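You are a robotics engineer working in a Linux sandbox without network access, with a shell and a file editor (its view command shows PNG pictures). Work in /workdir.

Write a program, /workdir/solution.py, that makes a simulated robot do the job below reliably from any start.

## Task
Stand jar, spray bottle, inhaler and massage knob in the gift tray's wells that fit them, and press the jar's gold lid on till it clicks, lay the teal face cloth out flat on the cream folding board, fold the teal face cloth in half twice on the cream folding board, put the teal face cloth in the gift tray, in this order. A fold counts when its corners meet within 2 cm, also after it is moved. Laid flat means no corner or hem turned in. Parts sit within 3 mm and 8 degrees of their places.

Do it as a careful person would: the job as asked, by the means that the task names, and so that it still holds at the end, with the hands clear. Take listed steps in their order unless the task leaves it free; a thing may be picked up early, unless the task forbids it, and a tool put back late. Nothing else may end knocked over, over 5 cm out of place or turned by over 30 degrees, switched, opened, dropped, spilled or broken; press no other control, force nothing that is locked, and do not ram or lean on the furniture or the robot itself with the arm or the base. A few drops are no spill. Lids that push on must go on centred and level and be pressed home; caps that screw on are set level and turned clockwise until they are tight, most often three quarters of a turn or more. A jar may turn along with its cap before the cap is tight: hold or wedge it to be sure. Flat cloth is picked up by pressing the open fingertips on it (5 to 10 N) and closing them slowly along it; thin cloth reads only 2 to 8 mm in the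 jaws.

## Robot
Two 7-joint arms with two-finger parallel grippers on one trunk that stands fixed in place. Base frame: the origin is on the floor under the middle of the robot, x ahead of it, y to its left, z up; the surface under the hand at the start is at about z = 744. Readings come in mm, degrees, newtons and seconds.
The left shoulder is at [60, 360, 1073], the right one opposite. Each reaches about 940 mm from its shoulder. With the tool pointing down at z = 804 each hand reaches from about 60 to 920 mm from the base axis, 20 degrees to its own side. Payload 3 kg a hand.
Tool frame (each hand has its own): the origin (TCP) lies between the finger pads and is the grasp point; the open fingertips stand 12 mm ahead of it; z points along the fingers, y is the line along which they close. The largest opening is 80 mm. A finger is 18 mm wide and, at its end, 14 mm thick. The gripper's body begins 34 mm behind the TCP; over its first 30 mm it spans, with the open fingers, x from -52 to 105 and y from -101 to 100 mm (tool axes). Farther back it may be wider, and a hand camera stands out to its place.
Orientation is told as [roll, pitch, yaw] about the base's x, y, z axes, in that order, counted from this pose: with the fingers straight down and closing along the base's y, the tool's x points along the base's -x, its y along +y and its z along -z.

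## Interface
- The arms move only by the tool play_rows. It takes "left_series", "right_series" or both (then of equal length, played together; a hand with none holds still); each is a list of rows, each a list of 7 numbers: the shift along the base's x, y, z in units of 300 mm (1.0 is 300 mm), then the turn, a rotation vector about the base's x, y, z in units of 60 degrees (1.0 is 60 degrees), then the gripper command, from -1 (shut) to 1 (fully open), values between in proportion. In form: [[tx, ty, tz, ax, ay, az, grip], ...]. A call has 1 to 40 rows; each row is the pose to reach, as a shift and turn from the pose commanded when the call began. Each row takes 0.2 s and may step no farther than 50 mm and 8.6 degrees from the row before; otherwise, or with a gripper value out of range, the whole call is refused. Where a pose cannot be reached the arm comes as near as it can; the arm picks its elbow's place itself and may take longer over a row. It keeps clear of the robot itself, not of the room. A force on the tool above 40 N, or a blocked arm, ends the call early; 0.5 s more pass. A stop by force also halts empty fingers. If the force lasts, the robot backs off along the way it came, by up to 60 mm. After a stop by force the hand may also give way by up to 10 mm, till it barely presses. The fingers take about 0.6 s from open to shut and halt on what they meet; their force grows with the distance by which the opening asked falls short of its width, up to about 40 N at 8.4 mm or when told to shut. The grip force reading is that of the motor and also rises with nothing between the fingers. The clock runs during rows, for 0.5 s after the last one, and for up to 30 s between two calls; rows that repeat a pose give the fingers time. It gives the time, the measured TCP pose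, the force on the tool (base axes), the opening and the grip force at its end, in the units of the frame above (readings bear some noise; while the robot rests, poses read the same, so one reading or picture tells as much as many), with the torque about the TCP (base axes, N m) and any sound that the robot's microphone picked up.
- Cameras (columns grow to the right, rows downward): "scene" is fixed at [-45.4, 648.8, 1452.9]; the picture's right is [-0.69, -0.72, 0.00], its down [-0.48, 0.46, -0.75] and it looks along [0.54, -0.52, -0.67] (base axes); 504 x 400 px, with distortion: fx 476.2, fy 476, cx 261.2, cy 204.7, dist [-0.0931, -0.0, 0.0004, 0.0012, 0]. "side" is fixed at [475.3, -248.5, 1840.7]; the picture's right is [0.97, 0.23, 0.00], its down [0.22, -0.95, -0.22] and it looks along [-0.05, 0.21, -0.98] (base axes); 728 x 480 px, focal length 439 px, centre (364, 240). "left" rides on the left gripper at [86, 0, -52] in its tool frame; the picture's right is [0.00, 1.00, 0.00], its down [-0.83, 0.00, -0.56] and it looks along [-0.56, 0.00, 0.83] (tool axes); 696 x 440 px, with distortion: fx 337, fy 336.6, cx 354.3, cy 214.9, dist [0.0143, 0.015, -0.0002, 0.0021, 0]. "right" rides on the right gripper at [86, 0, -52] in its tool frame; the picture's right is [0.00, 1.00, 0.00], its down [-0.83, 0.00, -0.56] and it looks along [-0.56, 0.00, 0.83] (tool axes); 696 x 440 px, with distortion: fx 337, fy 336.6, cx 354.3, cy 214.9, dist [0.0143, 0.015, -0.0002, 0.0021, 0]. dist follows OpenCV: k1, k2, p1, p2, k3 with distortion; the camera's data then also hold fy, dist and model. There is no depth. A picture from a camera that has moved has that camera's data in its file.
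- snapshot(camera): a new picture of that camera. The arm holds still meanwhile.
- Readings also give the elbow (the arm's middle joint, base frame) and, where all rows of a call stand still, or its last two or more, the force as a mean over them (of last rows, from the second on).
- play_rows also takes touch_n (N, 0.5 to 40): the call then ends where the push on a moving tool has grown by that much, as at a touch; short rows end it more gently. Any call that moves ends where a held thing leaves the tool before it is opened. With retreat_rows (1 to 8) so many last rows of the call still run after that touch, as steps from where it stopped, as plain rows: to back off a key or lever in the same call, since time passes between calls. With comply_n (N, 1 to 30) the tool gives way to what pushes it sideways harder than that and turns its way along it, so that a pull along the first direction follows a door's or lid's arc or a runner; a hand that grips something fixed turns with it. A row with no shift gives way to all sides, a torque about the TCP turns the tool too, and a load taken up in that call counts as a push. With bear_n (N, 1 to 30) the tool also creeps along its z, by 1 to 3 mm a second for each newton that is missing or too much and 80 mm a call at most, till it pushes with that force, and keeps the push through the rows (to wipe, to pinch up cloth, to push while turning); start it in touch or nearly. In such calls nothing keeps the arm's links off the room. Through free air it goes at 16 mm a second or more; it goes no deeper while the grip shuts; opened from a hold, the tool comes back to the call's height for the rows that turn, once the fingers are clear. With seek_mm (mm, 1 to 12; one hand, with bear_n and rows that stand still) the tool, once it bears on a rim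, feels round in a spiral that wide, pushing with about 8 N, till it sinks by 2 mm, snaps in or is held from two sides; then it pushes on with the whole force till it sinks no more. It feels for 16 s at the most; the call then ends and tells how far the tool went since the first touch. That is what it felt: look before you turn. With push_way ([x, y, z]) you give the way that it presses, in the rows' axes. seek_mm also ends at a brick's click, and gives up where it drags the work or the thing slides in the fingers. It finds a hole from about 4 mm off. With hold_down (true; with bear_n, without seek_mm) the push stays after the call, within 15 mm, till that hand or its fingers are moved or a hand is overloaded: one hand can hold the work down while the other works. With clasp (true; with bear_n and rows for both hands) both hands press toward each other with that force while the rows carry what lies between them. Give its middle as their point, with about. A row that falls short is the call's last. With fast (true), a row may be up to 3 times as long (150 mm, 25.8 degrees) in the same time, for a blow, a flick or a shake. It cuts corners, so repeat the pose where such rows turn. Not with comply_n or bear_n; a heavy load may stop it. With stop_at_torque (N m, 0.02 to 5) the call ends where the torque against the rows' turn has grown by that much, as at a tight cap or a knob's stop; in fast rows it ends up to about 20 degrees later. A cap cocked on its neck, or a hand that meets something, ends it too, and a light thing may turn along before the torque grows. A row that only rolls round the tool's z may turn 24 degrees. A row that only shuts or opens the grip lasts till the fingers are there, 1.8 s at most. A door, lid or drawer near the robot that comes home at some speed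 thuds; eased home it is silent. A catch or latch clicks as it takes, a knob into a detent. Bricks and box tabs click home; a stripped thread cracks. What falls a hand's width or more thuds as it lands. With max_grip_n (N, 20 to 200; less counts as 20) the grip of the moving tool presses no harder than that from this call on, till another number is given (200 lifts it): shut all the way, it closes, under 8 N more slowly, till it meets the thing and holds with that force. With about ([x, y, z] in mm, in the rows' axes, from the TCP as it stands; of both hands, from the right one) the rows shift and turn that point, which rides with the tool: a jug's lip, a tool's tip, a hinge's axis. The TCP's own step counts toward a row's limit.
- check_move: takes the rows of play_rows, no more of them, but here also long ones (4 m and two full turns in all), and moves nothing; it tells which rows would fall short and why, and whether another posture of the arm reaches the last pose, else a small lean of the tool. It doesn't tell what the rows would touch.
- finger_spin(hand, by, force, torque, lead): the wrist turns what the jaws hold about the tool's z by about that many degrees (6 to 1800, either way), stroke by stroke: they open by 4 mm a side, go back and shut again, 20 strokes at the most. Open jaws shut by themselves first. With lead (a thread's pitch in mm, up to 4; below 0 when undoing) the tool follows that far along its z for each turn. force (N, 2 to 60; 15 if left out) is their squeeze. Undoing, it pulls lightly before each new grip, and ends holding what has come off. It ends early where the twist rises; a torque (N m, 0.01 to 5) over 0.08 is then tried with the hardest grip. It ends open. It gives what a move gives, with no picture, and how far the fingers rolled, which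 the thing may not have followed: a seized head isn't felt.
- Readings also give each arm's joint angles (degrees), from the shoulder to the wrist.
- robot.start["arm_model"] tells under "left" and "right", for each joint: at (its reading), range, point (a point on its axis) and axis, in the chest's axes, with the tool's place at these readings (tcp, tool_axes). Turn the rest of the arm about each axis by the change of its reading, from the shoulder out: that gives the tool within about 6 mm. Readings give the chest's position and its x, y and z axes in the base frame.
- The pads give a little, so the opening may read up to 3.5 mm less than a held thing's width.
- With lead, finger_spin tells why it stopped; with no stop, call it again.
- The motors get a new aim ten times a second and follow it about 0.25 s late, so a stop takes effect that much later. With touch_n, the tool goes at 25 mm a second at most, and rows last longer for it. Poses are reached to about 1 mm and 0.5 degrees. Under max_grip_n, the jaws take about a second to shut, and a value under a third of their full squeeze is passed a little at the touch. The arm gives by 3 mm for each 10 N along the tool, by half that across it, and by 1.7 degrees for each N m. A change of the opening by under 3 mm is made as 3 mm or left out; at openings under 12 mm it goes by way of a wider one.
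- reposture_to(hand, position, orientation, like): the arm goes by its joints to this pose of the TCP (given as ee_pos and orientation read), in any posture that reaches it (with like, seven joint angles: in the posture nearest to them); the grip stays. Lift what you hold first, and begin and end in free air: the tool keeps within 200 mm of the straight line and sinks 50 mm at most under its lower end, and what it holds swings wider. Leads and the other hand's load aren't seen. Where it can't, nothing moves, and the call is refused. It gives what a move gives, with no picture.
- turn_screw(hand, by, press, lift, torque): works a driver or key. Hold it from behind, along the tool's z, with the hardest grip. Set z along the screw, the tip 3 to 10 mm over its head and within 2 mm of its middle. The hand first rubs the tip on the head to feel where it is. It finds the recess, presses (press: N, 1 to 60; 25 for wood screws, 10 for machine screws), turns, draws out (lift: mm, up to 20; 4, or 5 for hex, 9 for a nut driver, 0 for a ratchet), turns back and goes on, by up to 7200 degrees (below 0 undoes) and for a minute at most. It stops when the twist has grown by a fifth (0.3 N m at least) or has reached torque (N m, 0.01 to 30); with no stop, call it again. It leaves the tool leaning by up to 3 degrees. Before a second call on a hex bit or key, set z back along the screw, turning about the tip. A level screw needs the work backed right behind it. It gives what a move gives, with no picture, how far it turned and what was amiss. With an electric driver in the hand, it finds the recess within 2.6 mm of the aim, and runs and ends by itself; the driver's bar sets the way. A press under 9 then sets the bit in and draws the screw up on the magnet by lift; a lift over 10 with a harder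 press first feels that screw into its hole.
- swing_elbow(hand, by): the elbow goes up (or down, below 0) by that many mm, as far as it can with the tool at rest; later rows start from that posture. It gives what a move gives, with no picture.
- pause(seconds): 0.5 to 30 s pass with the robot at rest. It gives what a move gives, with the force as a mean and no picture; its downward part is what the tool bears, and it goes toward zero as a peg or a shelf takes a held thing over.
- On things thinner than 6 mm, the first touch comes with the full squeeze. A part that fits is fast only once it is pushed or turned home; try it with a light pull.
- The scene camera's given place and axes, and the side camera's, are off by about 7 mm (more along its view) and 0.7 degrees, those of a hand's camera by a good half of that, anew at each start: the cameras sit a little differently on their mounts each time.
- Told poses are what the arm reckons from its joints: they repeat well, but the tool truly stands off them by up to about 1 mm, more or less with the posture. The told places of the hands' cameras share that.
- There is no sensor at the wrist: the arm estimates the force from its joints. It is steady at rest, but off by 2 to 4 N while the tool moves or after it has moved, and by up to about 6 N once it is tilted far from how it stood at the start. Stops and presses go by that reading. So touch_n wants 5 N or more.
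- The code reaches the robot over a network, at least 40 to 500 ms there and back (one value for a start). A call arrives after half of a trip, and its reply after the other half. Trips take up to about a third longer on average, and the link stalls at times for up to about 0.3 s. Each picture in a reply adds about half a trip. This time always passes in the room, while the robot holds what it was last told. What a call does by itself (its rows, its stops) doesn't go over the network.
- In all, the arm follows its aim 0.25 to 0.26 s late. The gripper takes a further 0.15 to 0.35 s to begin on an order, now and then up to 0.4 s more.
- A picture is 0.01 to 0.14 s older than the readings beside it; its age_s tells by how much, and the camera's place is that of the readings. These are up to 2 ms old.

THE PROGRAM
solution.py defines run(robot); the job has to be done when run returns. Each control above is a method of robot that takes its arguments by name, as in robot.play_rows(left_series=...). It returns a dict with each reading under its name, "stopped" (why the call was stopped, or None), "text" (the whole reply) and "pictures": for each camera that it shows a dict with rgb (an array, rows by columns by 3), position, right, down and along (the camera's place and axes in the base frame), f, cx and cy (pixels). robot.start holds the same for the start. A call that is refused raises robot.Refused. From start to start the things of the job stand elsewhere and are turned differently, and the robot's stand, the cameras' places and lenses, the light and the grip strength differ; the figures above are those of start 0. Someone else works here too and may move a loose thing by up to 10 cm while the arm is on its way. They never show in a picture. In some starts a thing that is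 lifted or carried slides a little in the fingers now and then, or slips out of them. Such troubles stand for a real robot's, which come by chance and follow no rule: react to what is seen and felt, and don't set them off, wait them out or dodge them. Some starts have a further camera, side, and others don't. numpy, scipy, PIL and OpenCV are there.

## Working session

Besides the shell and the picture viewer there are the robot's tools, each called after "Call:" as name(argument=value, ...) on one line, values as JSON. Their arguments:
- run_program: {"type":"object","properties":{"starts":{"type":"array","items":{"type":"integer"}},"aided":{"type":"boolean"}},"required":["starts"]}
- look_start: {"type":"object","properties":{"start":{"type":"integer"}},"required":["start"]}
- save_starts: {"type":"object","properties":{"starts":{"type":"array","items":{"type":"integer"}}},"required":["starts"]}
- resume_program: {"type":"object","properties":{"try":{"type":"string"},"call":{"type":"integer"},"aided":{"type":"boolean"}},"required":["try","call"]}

Start 0 reads:
clock: 0.0
left_ee_pos: [430.5, 370.5, 1057.7]
left_orientation: [0.0, 0.2, 0.0]
left_ft_force: [0.0, 0.0, 0.0]
left_ft_torque: [0.0, 0.0, 0.0]
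left_width: 80.0
left_gripper_force: 0.0
left_joint angles: [0.7, -30.6, -2.2, 150.8, -1.3, 60.0, -0.5]
left_elbow: [-29.9, 364.1, 1386.7]
right_ee_pos: [482.7, -47.7, 1011.6]
right_orientation: [0.1, 0.0, -0.1]
right_ft_force: [0.0, 0.0, 0.0]
right_ft_torque: [0.0, 0.0, 0.0]
right_width: 80.0
right_gripper_force: 0.1
right_joint angles: [32.2, 0.2, 4.3, 127.7, 0.0, 52.1, 36.5]
right_elbow: [127.0, -310.0, 1389.0]
chest position: [0.1, -0.1, 1072.8]
chest axes: [[1.0, 0.0, 0.0], [0.0, 1.0, 0.0], [0.0, 0.0, 1.0]]
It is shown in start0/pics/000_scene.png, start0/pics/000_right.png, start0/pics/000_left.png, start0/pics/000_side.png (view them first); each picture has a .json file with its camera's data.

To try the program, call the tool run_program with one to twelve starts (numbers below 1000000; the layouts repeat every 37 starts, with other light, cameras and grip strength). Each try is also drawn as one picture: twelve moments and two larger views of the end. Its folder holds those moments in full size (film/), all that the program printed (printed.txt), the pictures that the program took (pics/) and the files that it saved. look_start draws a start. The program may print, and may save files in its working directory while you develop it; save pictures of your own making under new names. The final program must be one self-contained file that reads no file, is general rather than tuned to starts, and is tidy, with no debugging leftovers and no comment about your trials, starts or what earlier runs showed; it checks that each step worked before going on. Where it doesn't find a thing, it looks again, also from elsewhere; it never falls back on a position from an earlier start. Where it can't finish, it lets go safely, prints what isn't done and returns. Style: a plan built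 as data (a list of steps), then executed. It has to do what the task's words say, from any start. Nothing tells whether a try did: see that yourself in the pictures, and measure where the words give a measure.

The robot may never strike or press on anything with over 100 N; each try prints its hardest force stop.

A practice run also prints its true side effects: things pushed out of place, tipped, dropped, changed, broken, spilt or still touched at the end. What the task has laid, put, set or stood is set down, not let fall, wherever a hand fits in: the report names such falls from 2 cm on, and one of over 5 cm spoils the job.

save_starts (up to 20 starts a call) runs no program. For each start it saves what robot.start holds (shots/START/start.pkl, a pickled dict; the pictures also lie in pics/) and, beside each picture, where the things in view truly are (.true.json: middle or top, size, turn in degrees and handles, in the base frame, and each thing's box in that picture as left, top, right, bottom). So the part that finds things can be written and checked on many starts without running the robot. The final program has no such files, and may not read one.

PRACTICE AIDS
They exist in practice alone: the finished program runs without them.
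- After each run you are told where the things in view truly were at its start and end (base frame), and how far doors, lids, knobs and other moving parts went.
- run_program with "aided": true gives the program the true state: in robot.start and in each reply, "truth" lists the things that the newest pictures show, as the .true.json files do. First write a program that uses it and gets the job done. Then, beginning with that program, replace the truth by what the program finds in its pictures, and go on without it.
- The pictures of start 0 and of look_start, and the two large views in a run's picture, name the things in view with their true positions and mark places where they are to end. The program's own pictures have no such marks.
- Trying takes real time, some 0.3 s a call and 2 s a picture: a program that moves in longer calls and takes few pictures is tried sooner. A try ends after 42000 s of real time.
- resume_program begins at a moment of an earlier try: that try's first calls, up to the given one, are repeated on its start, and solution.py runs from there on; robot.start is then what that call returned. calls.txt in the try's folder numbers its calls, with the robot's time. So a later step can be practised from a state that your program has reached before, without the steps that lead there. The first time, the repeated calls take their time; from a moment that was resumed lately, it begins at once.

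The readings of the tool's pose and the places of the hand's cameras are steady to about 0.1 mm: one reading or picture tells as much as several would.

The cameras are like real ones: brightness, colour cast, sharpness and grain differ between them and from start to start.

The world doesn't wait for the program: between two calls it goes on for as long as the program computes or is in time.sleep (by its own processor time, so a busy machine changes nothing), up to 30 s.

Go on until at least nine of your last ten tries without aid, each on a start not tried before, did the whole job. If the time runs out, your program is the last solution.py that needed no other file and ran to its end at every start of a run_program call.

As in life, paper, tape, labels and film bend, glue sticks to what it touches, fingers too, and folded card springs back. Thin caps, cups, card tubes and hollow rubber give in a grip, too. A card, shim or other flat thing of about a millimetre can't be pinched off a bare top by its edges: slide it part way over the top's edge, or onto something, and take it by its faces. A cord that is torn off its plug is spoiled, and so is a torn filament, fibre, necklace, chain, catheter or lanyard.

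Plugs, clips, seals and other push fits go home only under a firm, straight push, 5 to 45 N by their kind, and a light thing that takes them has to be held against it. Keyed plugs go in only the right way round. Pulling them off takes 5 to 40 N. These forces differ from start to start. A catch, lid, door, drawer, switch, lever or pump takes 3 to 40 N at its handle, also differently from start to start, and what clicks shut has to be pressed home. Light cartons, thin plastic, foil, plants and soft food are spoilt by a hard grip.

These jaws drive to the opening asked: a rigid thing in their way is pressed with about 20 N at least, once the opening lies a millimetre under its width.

```bash
cd /workdir; ls -laR . | head -50; for f in start0/pics/*.json; do echo $f; cat $f; echo; done; nproc; free -g; python3 -c "import cv2, scipy, numpy; print(cv2.__version__, scipy.__version__, numpy.__version__)"
```

```text
.:
total 16
drwxr-xr-x  4 agent agent 4096 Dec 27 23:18 .
drwxr-xr-x 22 root  root  4096 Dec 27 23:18 ..
drwxr-xr-x  2 agent agent 4096 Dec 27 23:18 pics
drwxr-xr-x  3 agent agent 4096 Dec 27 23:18 start0

./pics:
total 8
drwxr-xr-x 2 agent agent 4096 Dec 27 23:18 .
drwxr-xr-x 4 agent agent 4096 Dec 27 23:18 ..

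./start0:
total 12
drwxr-xr-x 3 agent agent 4096 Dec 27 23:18 .
drwxr-xr-x 4 agent agent 4096 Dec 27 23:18 ..
drwxr-xr-x 2 agent agent 4096 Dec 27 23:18 pics

./start0/pics:
total 1648
drwxr-xr-x 2 agent agent   4096 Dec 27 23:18 .
drwxr-xr-x 3 agent agent   4096 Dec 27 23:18 ..
-rw-r--r-- 1 agent agent    269 Jan  1  1970 000_left.json
-rw-r--r-- 1 agent agent 437490 Jan  1  1970 000_left.png
-rw-r--r-- 1 agent agent    271 Jan  1  1970 000_right.json
-rw-r--r-- 1 agent agent 443403 Jan  1  1970 000_right.png
-rw-r--r-- 1 agent agent    271 Jan  1  1970 000_scene.json
-rw-r--r-- 1 agent agent 313366 Jan  1  1970 000_scene.png
-rw-r--r-- 1 agent agent    195 Jan  1  1970 000_side.json
-rw-r--r-- 1 agent agent 462327 Jan  1  1970 000_side.png
start0/pics/000_left.json
{"position": [342.4, 369.7, 1109.9], "right": [-0.001, 1.0, 0.0003], "down": [0.8294, 0.0006, 0.5586], "along": [0.5586, 0.0008, -0.8294], "f": 337.0, "cx": 354.3, "cy": 214.9, "fy": 336.6, "dist": [0.0143, 0.015, -0.0002, 0.0021, 0], "model": "radial", "age_s": 0.039}
start0/pics/000_right.json
{"position": [395.4, -48.4, 1063.3], "right": [-0.0002, 1.0, 0.0004], "down": [0.8267, -0.0002, 0.5626], "along": [0.5626, 0.0004, -0.8267], "f": 337.0, "cx": 354.3, "cy": 214.9, "fy": 336.6, "dist": [0.0143, 0.015, -0.0002, 0.0021, 0], "model": "radial", "age_s": 0.037}
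start0/pics/000_scene.json
{"position": [-45.4, 648.8, 1452.9], "right": [-0.693, -0.721, 0.0], "down": [-0.4805, 0.4619, -0.7455], "along": [0.5375, -0.5166, -0.6665], "f": 476.2, "cx": 261.2, "cy": 204.7, "fy": 476.0, "dist": [-0.0931, -0.0, 0.0004, 0.0012, 0], "model": "radial", "age_s": 0.052}
start0/pics/000_side.json
{"position": [475.3, -248.5, 1840.7], "right": [0.974, 0.2266, 0.0], "down": [0.2213, -0.9512, -0.2152], "along": [-0.0488, 0.2096, -0.9766], "f": 438.8, "cx": 364.0, "cy": 240.0, "age_s": 0.111}
2
               total        used        free      shared  buff/cache   available
Mem:               3           0           3           0           0           3
Swap:              0           0           0
4.12.0 1.16.1 2.3.5
```

View /workdir/start0/pics/000_scene.png

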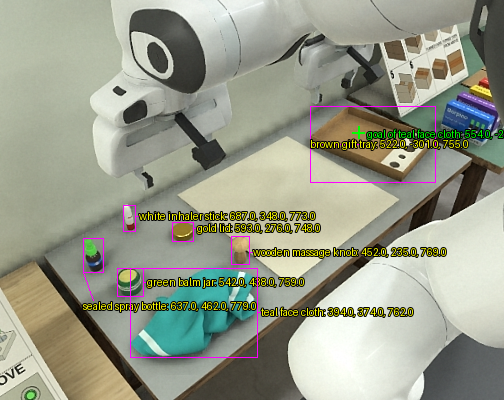

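View /workdir/start0/pics/000_side.png

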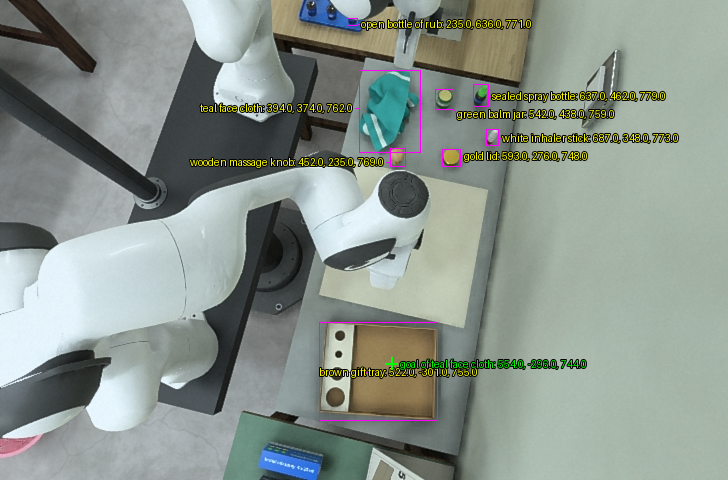

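View /workdir/start0/pics/000_left.png

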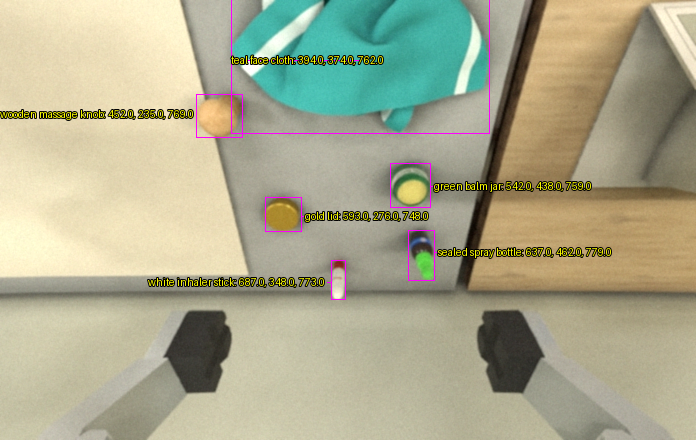

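View /workdir/start0/pics/000_right.png

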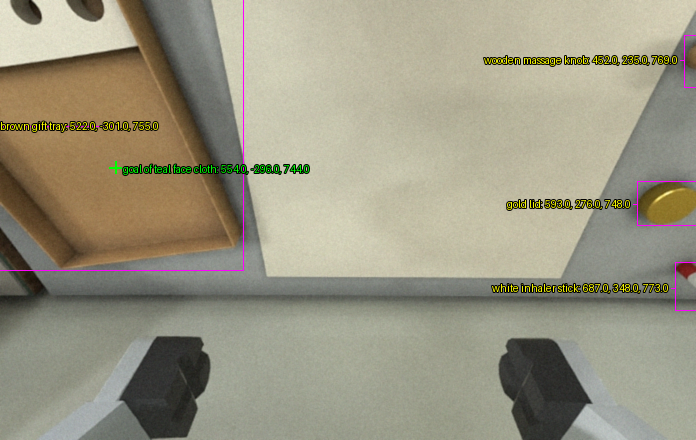

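Call:
save_starts(starts=[0,1,2,3,4,5,6,7,8,9,10,11,12,13,14,15,16,17,18,19])

```text
shots/0: start.pkl, pics/000_scene.true.json, pics/000_right.true.json, pics/000_left.true.json, pics/000_side.true.json
shots/1: start.pkl, pics/000_scene.true.json, pics/000_right.true.json, pics/000_left.true.json, pics/000_side.true.json
shots/2: start.pkl, pics/000_scene.true.json, pics/000_right.true.json, pics/000_left.true.json, pics/000_side.true.json
shots/3: start.pkl, pics/000_scene.true.json, pics/000_right.true.json, pics/000_left.true.json, pics/000_side.true.json
shots/4: start.pkl, pics/000_scene.true.json, pics/000_right.true.json, pics/000_left.true.json, pics/000_side.true.json
shots/5: start.pkl, pics/000_scene.true.json, pics/000_right.true.json, pics/000_left.true.json, pics/000_side.true.json
shots/6: start.pkl, pics/000_scene.true.json, pics/000_right.true.json, pics/000_left.true.json, pics/000_side.true.json
shots/7: start.pkl, pics/000_scene.true.json, pics/000_right.true.json, pics/000_left.true.json, pics/000_side.true.json
shots/8: start.pkl, pics/000_scene.true.json, pics/000_right.true.json, pics/000_left.true.json, pics/000_side.true.json
shots/9: start.pkl, pics/000_scene.true.json, pics/000_right.true.json, pics/000_left.true.json, pics/000_side.true.json
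shots/10: start.pkl, pics/000_scene.true.json, pics/000_right.true.json, pics/000_left.true.json, pics/000_side.true.json
shots/11: start.pkl, pics/000_scene.true.json, pics/000_right.true.json, pics/000_left.true.json, pics/000_side.true.json
shots/12: start.pkl, pics/000_scene.true.json, pics/000_right.true.json, pics/000_left.true.json, pics/000_side.true.json
shots/13: start.pkl, pics/000_scene.true.json, pics/000_right.true.json, pics/000_left.true.json, pics/000_side.true.json
shots/14: start.pkl, pics/000_scene.true.json, pics/000_right.true.json, pics/000_left.true.json, pics/000_side.true.json
shots/15: start.pkl, pics/000_scene.true.json, pics/000_right.true.json, pics/000_left.true.json, pics/000_side.true.json
shots/16: start.pkl, pics/000_scene.true.json, pics/000_right.true.json, pics/000_left.true.json, pics/000_side.true.json
shots/17: start.pkl, pics/000_scene.true.json, pics/000_right.true.json, pics/000_left.true.json, pics/000_side.true.json
shots/18: start.pkl, pics/000_scene.true.json, pics/000_right.true.json, pics/000_left.true.json, pics/000_side.true.json
shots/19: start.pkl, pics/000_scene.true.json, pics/000_right.true.json, pics/000_left.true.json, pics/000_side.true.json
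```

Call:
look_start(start=1)

```text
clock: 0.0
left_ee_pos: [610.7, 336.7, 1034.0]
left_orientation: [0.0, 0.0, 0.0]
left_ft_force: [0.0, 0.0, 0.0]
left_ft_torque: [0.0, 0.0, 0.0]
left_width: 80.0
left_gripper_force: 0.1
left_joint angles: [2.5, 2.8, 0.0, 120.8, 0.0, 56.4, 2.4]
left_elbow: [158.0, 356.0, 1385.0]
right_ee_pos: [617.4, -142.3, 1082.1]
right_orientation: [0.0, 0.0, 0.0]
right_ft_force: [0.0, 0.0, 0.0]
right_ft_torque: [0.0, 0.0, 0.0]
right_width: 80.0
right_gripper_force: 0.1
right_joint angles: [17.0, 8.2, 4.5, 106.4, -0.7, 65.4, 21.9]
right_elbow: [179.0, -317.1, 1374.2]
chest position: [0.1, -0.1, 1073.0]
chest axes: [[1.0, 0.0, 0.0], [0.0, 1.0, 0.0], [0.0, 0.0, 1.0]]
pictures: runs/002_start1/pics/000_scene.png, runs/002_start1/pics/000_right.png, runs/002_start1/pics/000_left.png, runs/002_start1/pics/000_side.png
```

```bash
cd /workdir; ls; ls shots/0 shots/0/pics; cat shots/0/pics/000_side.true.json; echo; python3 -c "
import pickle
d=pickle.load(open('shots/0/start.pkl','rb'))
for k,v in d.items():
    if k=='pictures':
        for c,p in v.items(): print(c,{a:(b if a!='rgb' else b.shape) for a,b in p.items()})
    else: print(k,repr(v))
"
```

```text
pics
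runs
shots
start0
shots/0:
pics
start.pkl

shots/0/pics:
000_left.json
000_left.png
000_left.true.json
000_right.json
000_right.png
000_right.true.json
000_scene.json
000_scene.png
000_scene.true.json
000_side.json
000_side.png
000_side.true.json
{"time_s": 0.0, "things": [{"name": "brown gift tray", "centre": [522.0, -301.0, 755.0], "size": [206.0, 268.0, 30.0], "yaw": 99.0, "tilt": 0, "foot_top_z": [740.0, 770.0], "box": [319, 322, 437, 420]}, {"name": "green balm jar", "centre": [542.0, 438.0, 759.0], "size": [44.0, 44.0, 38.0], "yaw": -14.0, "tilt": 0, "foot_top_z": [740.0, 778.0], "box": [435, 89, 453, 109]}, {"name": "sealed spray bottle", "centre": [637.0, 462.0, 779.0], "size": [30.0, 30.0, 78.0], "yaw": -94.0, "tilt": 0, "foot_top_z": [740.0, 818.0], "box": [473, 84, 488, 106]}, {"name": "white inhaler stick", "centre": [687.0, 348.0, 773.0], "size": [17.0, 17.0, 66.0], "yaw": -50.0, "tilt": 0, "foot_top_z": [740.0, 805.0], "box": [486, 129, 498, 145]}, {"name": "wooden massage knob", "centre": [452.0, 235.0, 769.0], "size": [37.0, 37.0, 58.0], "yaw": -108.0, "tilt": 0, "foot_top_z": [740.0, 798.0], "box": [390, 148, 405, 166]}, {"name": "gold lid", "centre": [593.0, 276.0, 748.0], "size": [44.0, 44.0, 16.0], "yaw": -10.0, "tilt": 0, "foot_top_z": [740.0, 756.0], "box": [442, 149, 460, 166]}, {"name": "teal face cloth", "centre": [394.0, 374.0, 762.0], "corners": [[334.0, 304.0, 747.0], [395.0, 250.0, 743.0], [434.0, 507.0, 743.0], [399.0, 501.0, 744.0]], "top_z": 801.0, "own_corners": [[477.0, 422.0, 753.0], [417.0, 305.0, 743.0], [395.0, 250.0, 743.0], [434.0, 507.0, 743.0]], "lies_open": 0.28, "box": [359, 70, 420, 152]}, {"name": "cream folding board", "top": [522.0, 25.0, 744.0], "size": [366.0, 366.0], "yaw": -90.0}, {"name": "gift tray", "top": [554.0, -296.0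, 744.0], "size": [196.0, 194.0], "yaw": 99.0}, {"name": "open bottle of rub", "centre": [235.0, 636.0, 771.0], "size": [30.0, 30.0, 54.0], "yaw": 51.0, "tilt": 0, "foot_top_z": [744.0, 798.0], "box": [347, 18, 357, 25]}]}
stopped None
text 'clock: 0.0\nleft_ee_pos: [430.5, 370.5, 1057.7]\nleft_orientation: [0.0, 0.2, 0.0]\nleft_ft_force: [0.0, 0.0, 0.0]\nleft_ft_torque: [0.0, 0.0, 0.0]\nleft_width: 80.0\nleft_gripper_force: 0.0\nleft_joint angles: [0.7, -30.6, -2.2, 150.8, -1.3, 60.0, -0.5]\nleft_elbow: [-29.9, 364.1, 1386.7]\nright_ee_pos: [482.7, -47.7, 1011.6]\nright_orientation: [0.1, 0.0, -0.1]\nright_ft_force: [0.0, 0.0, 0.0]\nright_ft_torque: [0.0, 0.0, 0.0]\nright_width: 80.0\nright_gripper_force: 0.1\nright_joint angles: [32.2, 0.2, 4.3, 127.7, 0.0, 52.1, 36.5]\nright_elbow: [127.0, -310.0, 1389.0]\nchest position: [0.1, -0.1, 1072.8]\nchest axes: [[1.0, 0.0, 0.0], [0.0, 1.0, 0.0], [0.0, 0.0, 1.0]]'
clock 0.0
left_ee_pos [430.5, 370.5, 1057.7]
left_orientation [0.0, 0.2, 0.0]
left_ft_force [0.0, 0.0, 0.0]
left_ft_torque [0.0, 0.0, 0.0]
left_width 80.0
left_gripper_force 0.0
left_joint angles [0.7, -30.6, -2.2, 150.8, -1.3, 60.0, -0.5]
left_elbow [-29.9, 364.1, 1386.7]
right_ee_pos [482.7, -47.7, 1011.6]
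right_orientation [0.1, 0.0, -0.1]
right_ft_force [0.0, 0.0, 0.0]
right_ft_torque [0.0, 0.0, 0.0]
right_width 80.0
right_gripper_force 0.1
right_joint angles [32.2, 0.2, 4.3, 127.7, 0.0, 52.1, 36.5]
right_elbow [127.0, -310.0, 1389.0]
chest position [0.1, -0.1, 1072.8]
chest axes [[1.0, 0.0, 0.0], [0.0, 1.0, 0.0], [0.0, 0.0, 1.0]]
scene {'position': array([ -45.4,  648.8, 1452.9]), 'right': array([-0.693, -0.721,  0.   ]), 'down': array([-0.4805,  0.4619, -0.7455]), 'along': array([ 0.5375, -0.5166, -0.6665]), 'f': 476.2, 'cx': 261.2, 'cy': 204.7, 'fy': 476.0, 'dist': array([-0.0931, -0.    ,  0.0004,  0.0012,  0.    ]), 'model': 'radial', 'age_s': 0.052, 'rgb': (400, 504, 3)}
right {'position': array([ 395.4,  -48.4, 1063.3]), 'right': array([-2.e-04,  1.e+00,  4.e-04]), 'down': array([ 8.267e-01, -2.000e-04,  5.626e-01]), 'along': array([ 5.626e-01,  4.000e-04, -8.267e-01]), 'f': 337.0, 'cx': 354.3, 'cy': 214.9, 'fy': 336.6, 'dist': array([ 0.0143,  0.015 , -0.0002,  0.0021,  0.    ]), 'model': 'radial', 'age_s': 0.037, 'rgb': (440, 696, 3)}
left {'position': array([ 342.4,  369.7, 1109.9]), 'right': array([-1.e-03,  1.e+00,  3.e-04]), 'down': array([8.294e-01, 6.000e-04, 5.586e-01]), 'along': array([ 5.586e-01,  8.000e-04, -8.294e-01]), 'f': 337.0, 'cx': 354.3, 'cy': 214.9, 'fy': 336.6, 'dist': array([ 0.0143,  0.015 , -0.0002,  0.0021,  0.    ]), 'model': 'radial', 'age_s': 0.039, 'rgb': (440, 696, 3)}
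side {'position': array([ 475.3, -248.5, 1840.7]), 'right': array([0.974 , 0.2266, 0.    ]), 'down': array([ 0.2213, -0.9512, -0.2152]), 'along': array([-0.0488,  0.2096, -0.9766]), 'f': 438.8, 'cx': 364.0, 'cy': 240.0, 'age_s': 0.111, 'rgb': (480, 728, 3)}
arm_model {'left': {'at': [0.69, -30.6, -2.17, 150.82, -1.32, 59.98, -0.51], 'range': [[-164.0, 164.0], [-99.0, 99.0], [-164.0, 164.0], [6.0, 174.0], [-164.0, 164.0], [-33.0, 179.0], [-209.0, 119.0]], 'point': [[60.0, 360.0, 0.0], [60.0, 360.0, 0.0], [-100.8, 361.9, 272.0], [-29.8, 364.2, 314.0], [343.4, 369.5, 191.9], [343.4, 369.5, 191.9], [431.0, 370.4, 84.5]], 'axis': [[0.0, 0.0, -1.0], [0.0121, 0.9999, 0.0], [0.509, -0.0062, -0.8608], [-0.0205, 0.9996, -0.0193], [-0.8639, -0.008, 0.5035], [-0.0089, 1.0, 0.0006], [0.0037, -0.0006, 1.0]], 'slides': [False, False, False, False, False, False, False], 'tcp': [430.6, 370.4, -15.5], 'tool_axes': [[-1.0, -0.0001, 0.0037], [-0.0001, 1.0, 0.0006], [-0.0037, 0.0006, -1.0]]}, 'right': {'at': [32.15, 0.17, 4.3, 127.67, 0.01, 52.1, 36.5], 'range': [[-164.0, 164.0], [-99.0, 99.0], [-164.0, 164.0], [6.0, 174.0], [-164.0, 164.0], [-33.0, 179.0], [-209.0, 119.0]], 'point': [[60.0, -360.0, 0.0], [60.0, -360.0, 0.0], [60.8, -359.5, 316.0], [127.1, -310.5, 315.8], [411.8, -100.2, 145.4], [411.8, -100.2, 145.4], [482.6, -47.9, 38.5]], 'axis': [[0.0, 0.0, 1.0], [-0.5322, 0.8466, 0.0], [0.0025, 0.0015, 1.0], [-0.5941, 0.8044, 0.0002], [0.6352, 0.4693, -0.6134], [-0.5941, 0.8044, 0.0003], [0.0007, 0.0009, -1.0]], 'slides': [False, False, False, False, False, False, False], 'tcp': [482.7, -47.8, -61.5], 'tool_axes': [[-1.0, 0.0009, -0.0007], [0.0009, 1.0, 0.0009], [0.0007, 0.0009, -1.0]]}}
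```

Call:
save_starts(starts=[20,21,22,23,24,25,26,27,28,29,30,31,32,33,34,35,36])

```text
shots/20: start.pkl, pics/000_scene.true.json, pics/000_right.true.json, pics/000_left.true.json, pics/000_side.true.json
shots/21: start.pkl, pics/000_scene.true.json, pics/000_right.true.json, pics/000_left.true.json, pics/000_side.true.json
shots/22: start.pkl, pics/000_scene.true.json, pics/000_right.true.json, pics/000_left.true.json, pics/000_side.true.json
shots/23: start.pkl, pics/000_scene.true.json, pics/000_right.true.json, pics/000_left.true.json, pics/000_side.true.json
shots/24: start.pkl, pics/000_scene.true.json, pics/000_right.true.json, pics/000_left.true.json, pics/000_side.true.json
shots/25: start.pkl, pics/000_scene.true.json, pics/000_right.true.json, pics/000_left.true.json, pics/000_side.true.json
shots/26: start.pkl, pics/000_scene.true.json, pics/000_right.true.json, pics/000_left.true.json, pics/000_side.true.json
shots/27: start.pkl, pics/000_scene.true.json, pics/000_right.true.json, pics/000_left.true.json, pics/000_side.true.json
shots/28: start.pkl, pics/000_scene.true.json, pics/000_right.true.json, pics/000_left.true.json, pics/000_side.true.json
shots/29: start.pkl, pics/000_scene.true.json, pics/000_right.true.json, pics/000_left.true.json, pics/000_side.true.json
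shots/30: start.pkl, pics/000_scene.true.json, pics/000_right.true.json, pics/000_left.true.json, pics/000_side.true.json
shots/31: start.pkl, pics/000_scene.true.json, pics/000_right.true.json, pics/000_left.true.json, pics/000_side.true.json
shots/32: start.pkl, pics/000_scene.true.json, pics/000_right.true.json, pics/000_left.true.json, pics/000_side.true.json
shots/33: start.pkl, pics/000_scene.true.json, pics/000_right.true.json, pics/000_left.true.json, pics/000_side.true.json
shots/34: start.pkl, pics/000_scene.true.json, pics/000_right.true.json, pics/000_left.true.json, pics/000_side.true.json
shots/35: start.pkl, pics/000_scene.true.json, pics/000_right.true.json, pics/000_left.true.json, pics/000_side.true.json
shots/36: start.pkl, pics/000_scene.true.json, pics/000_right.true.json, pics/000_left.true.json, pics/000_side.true.json
```

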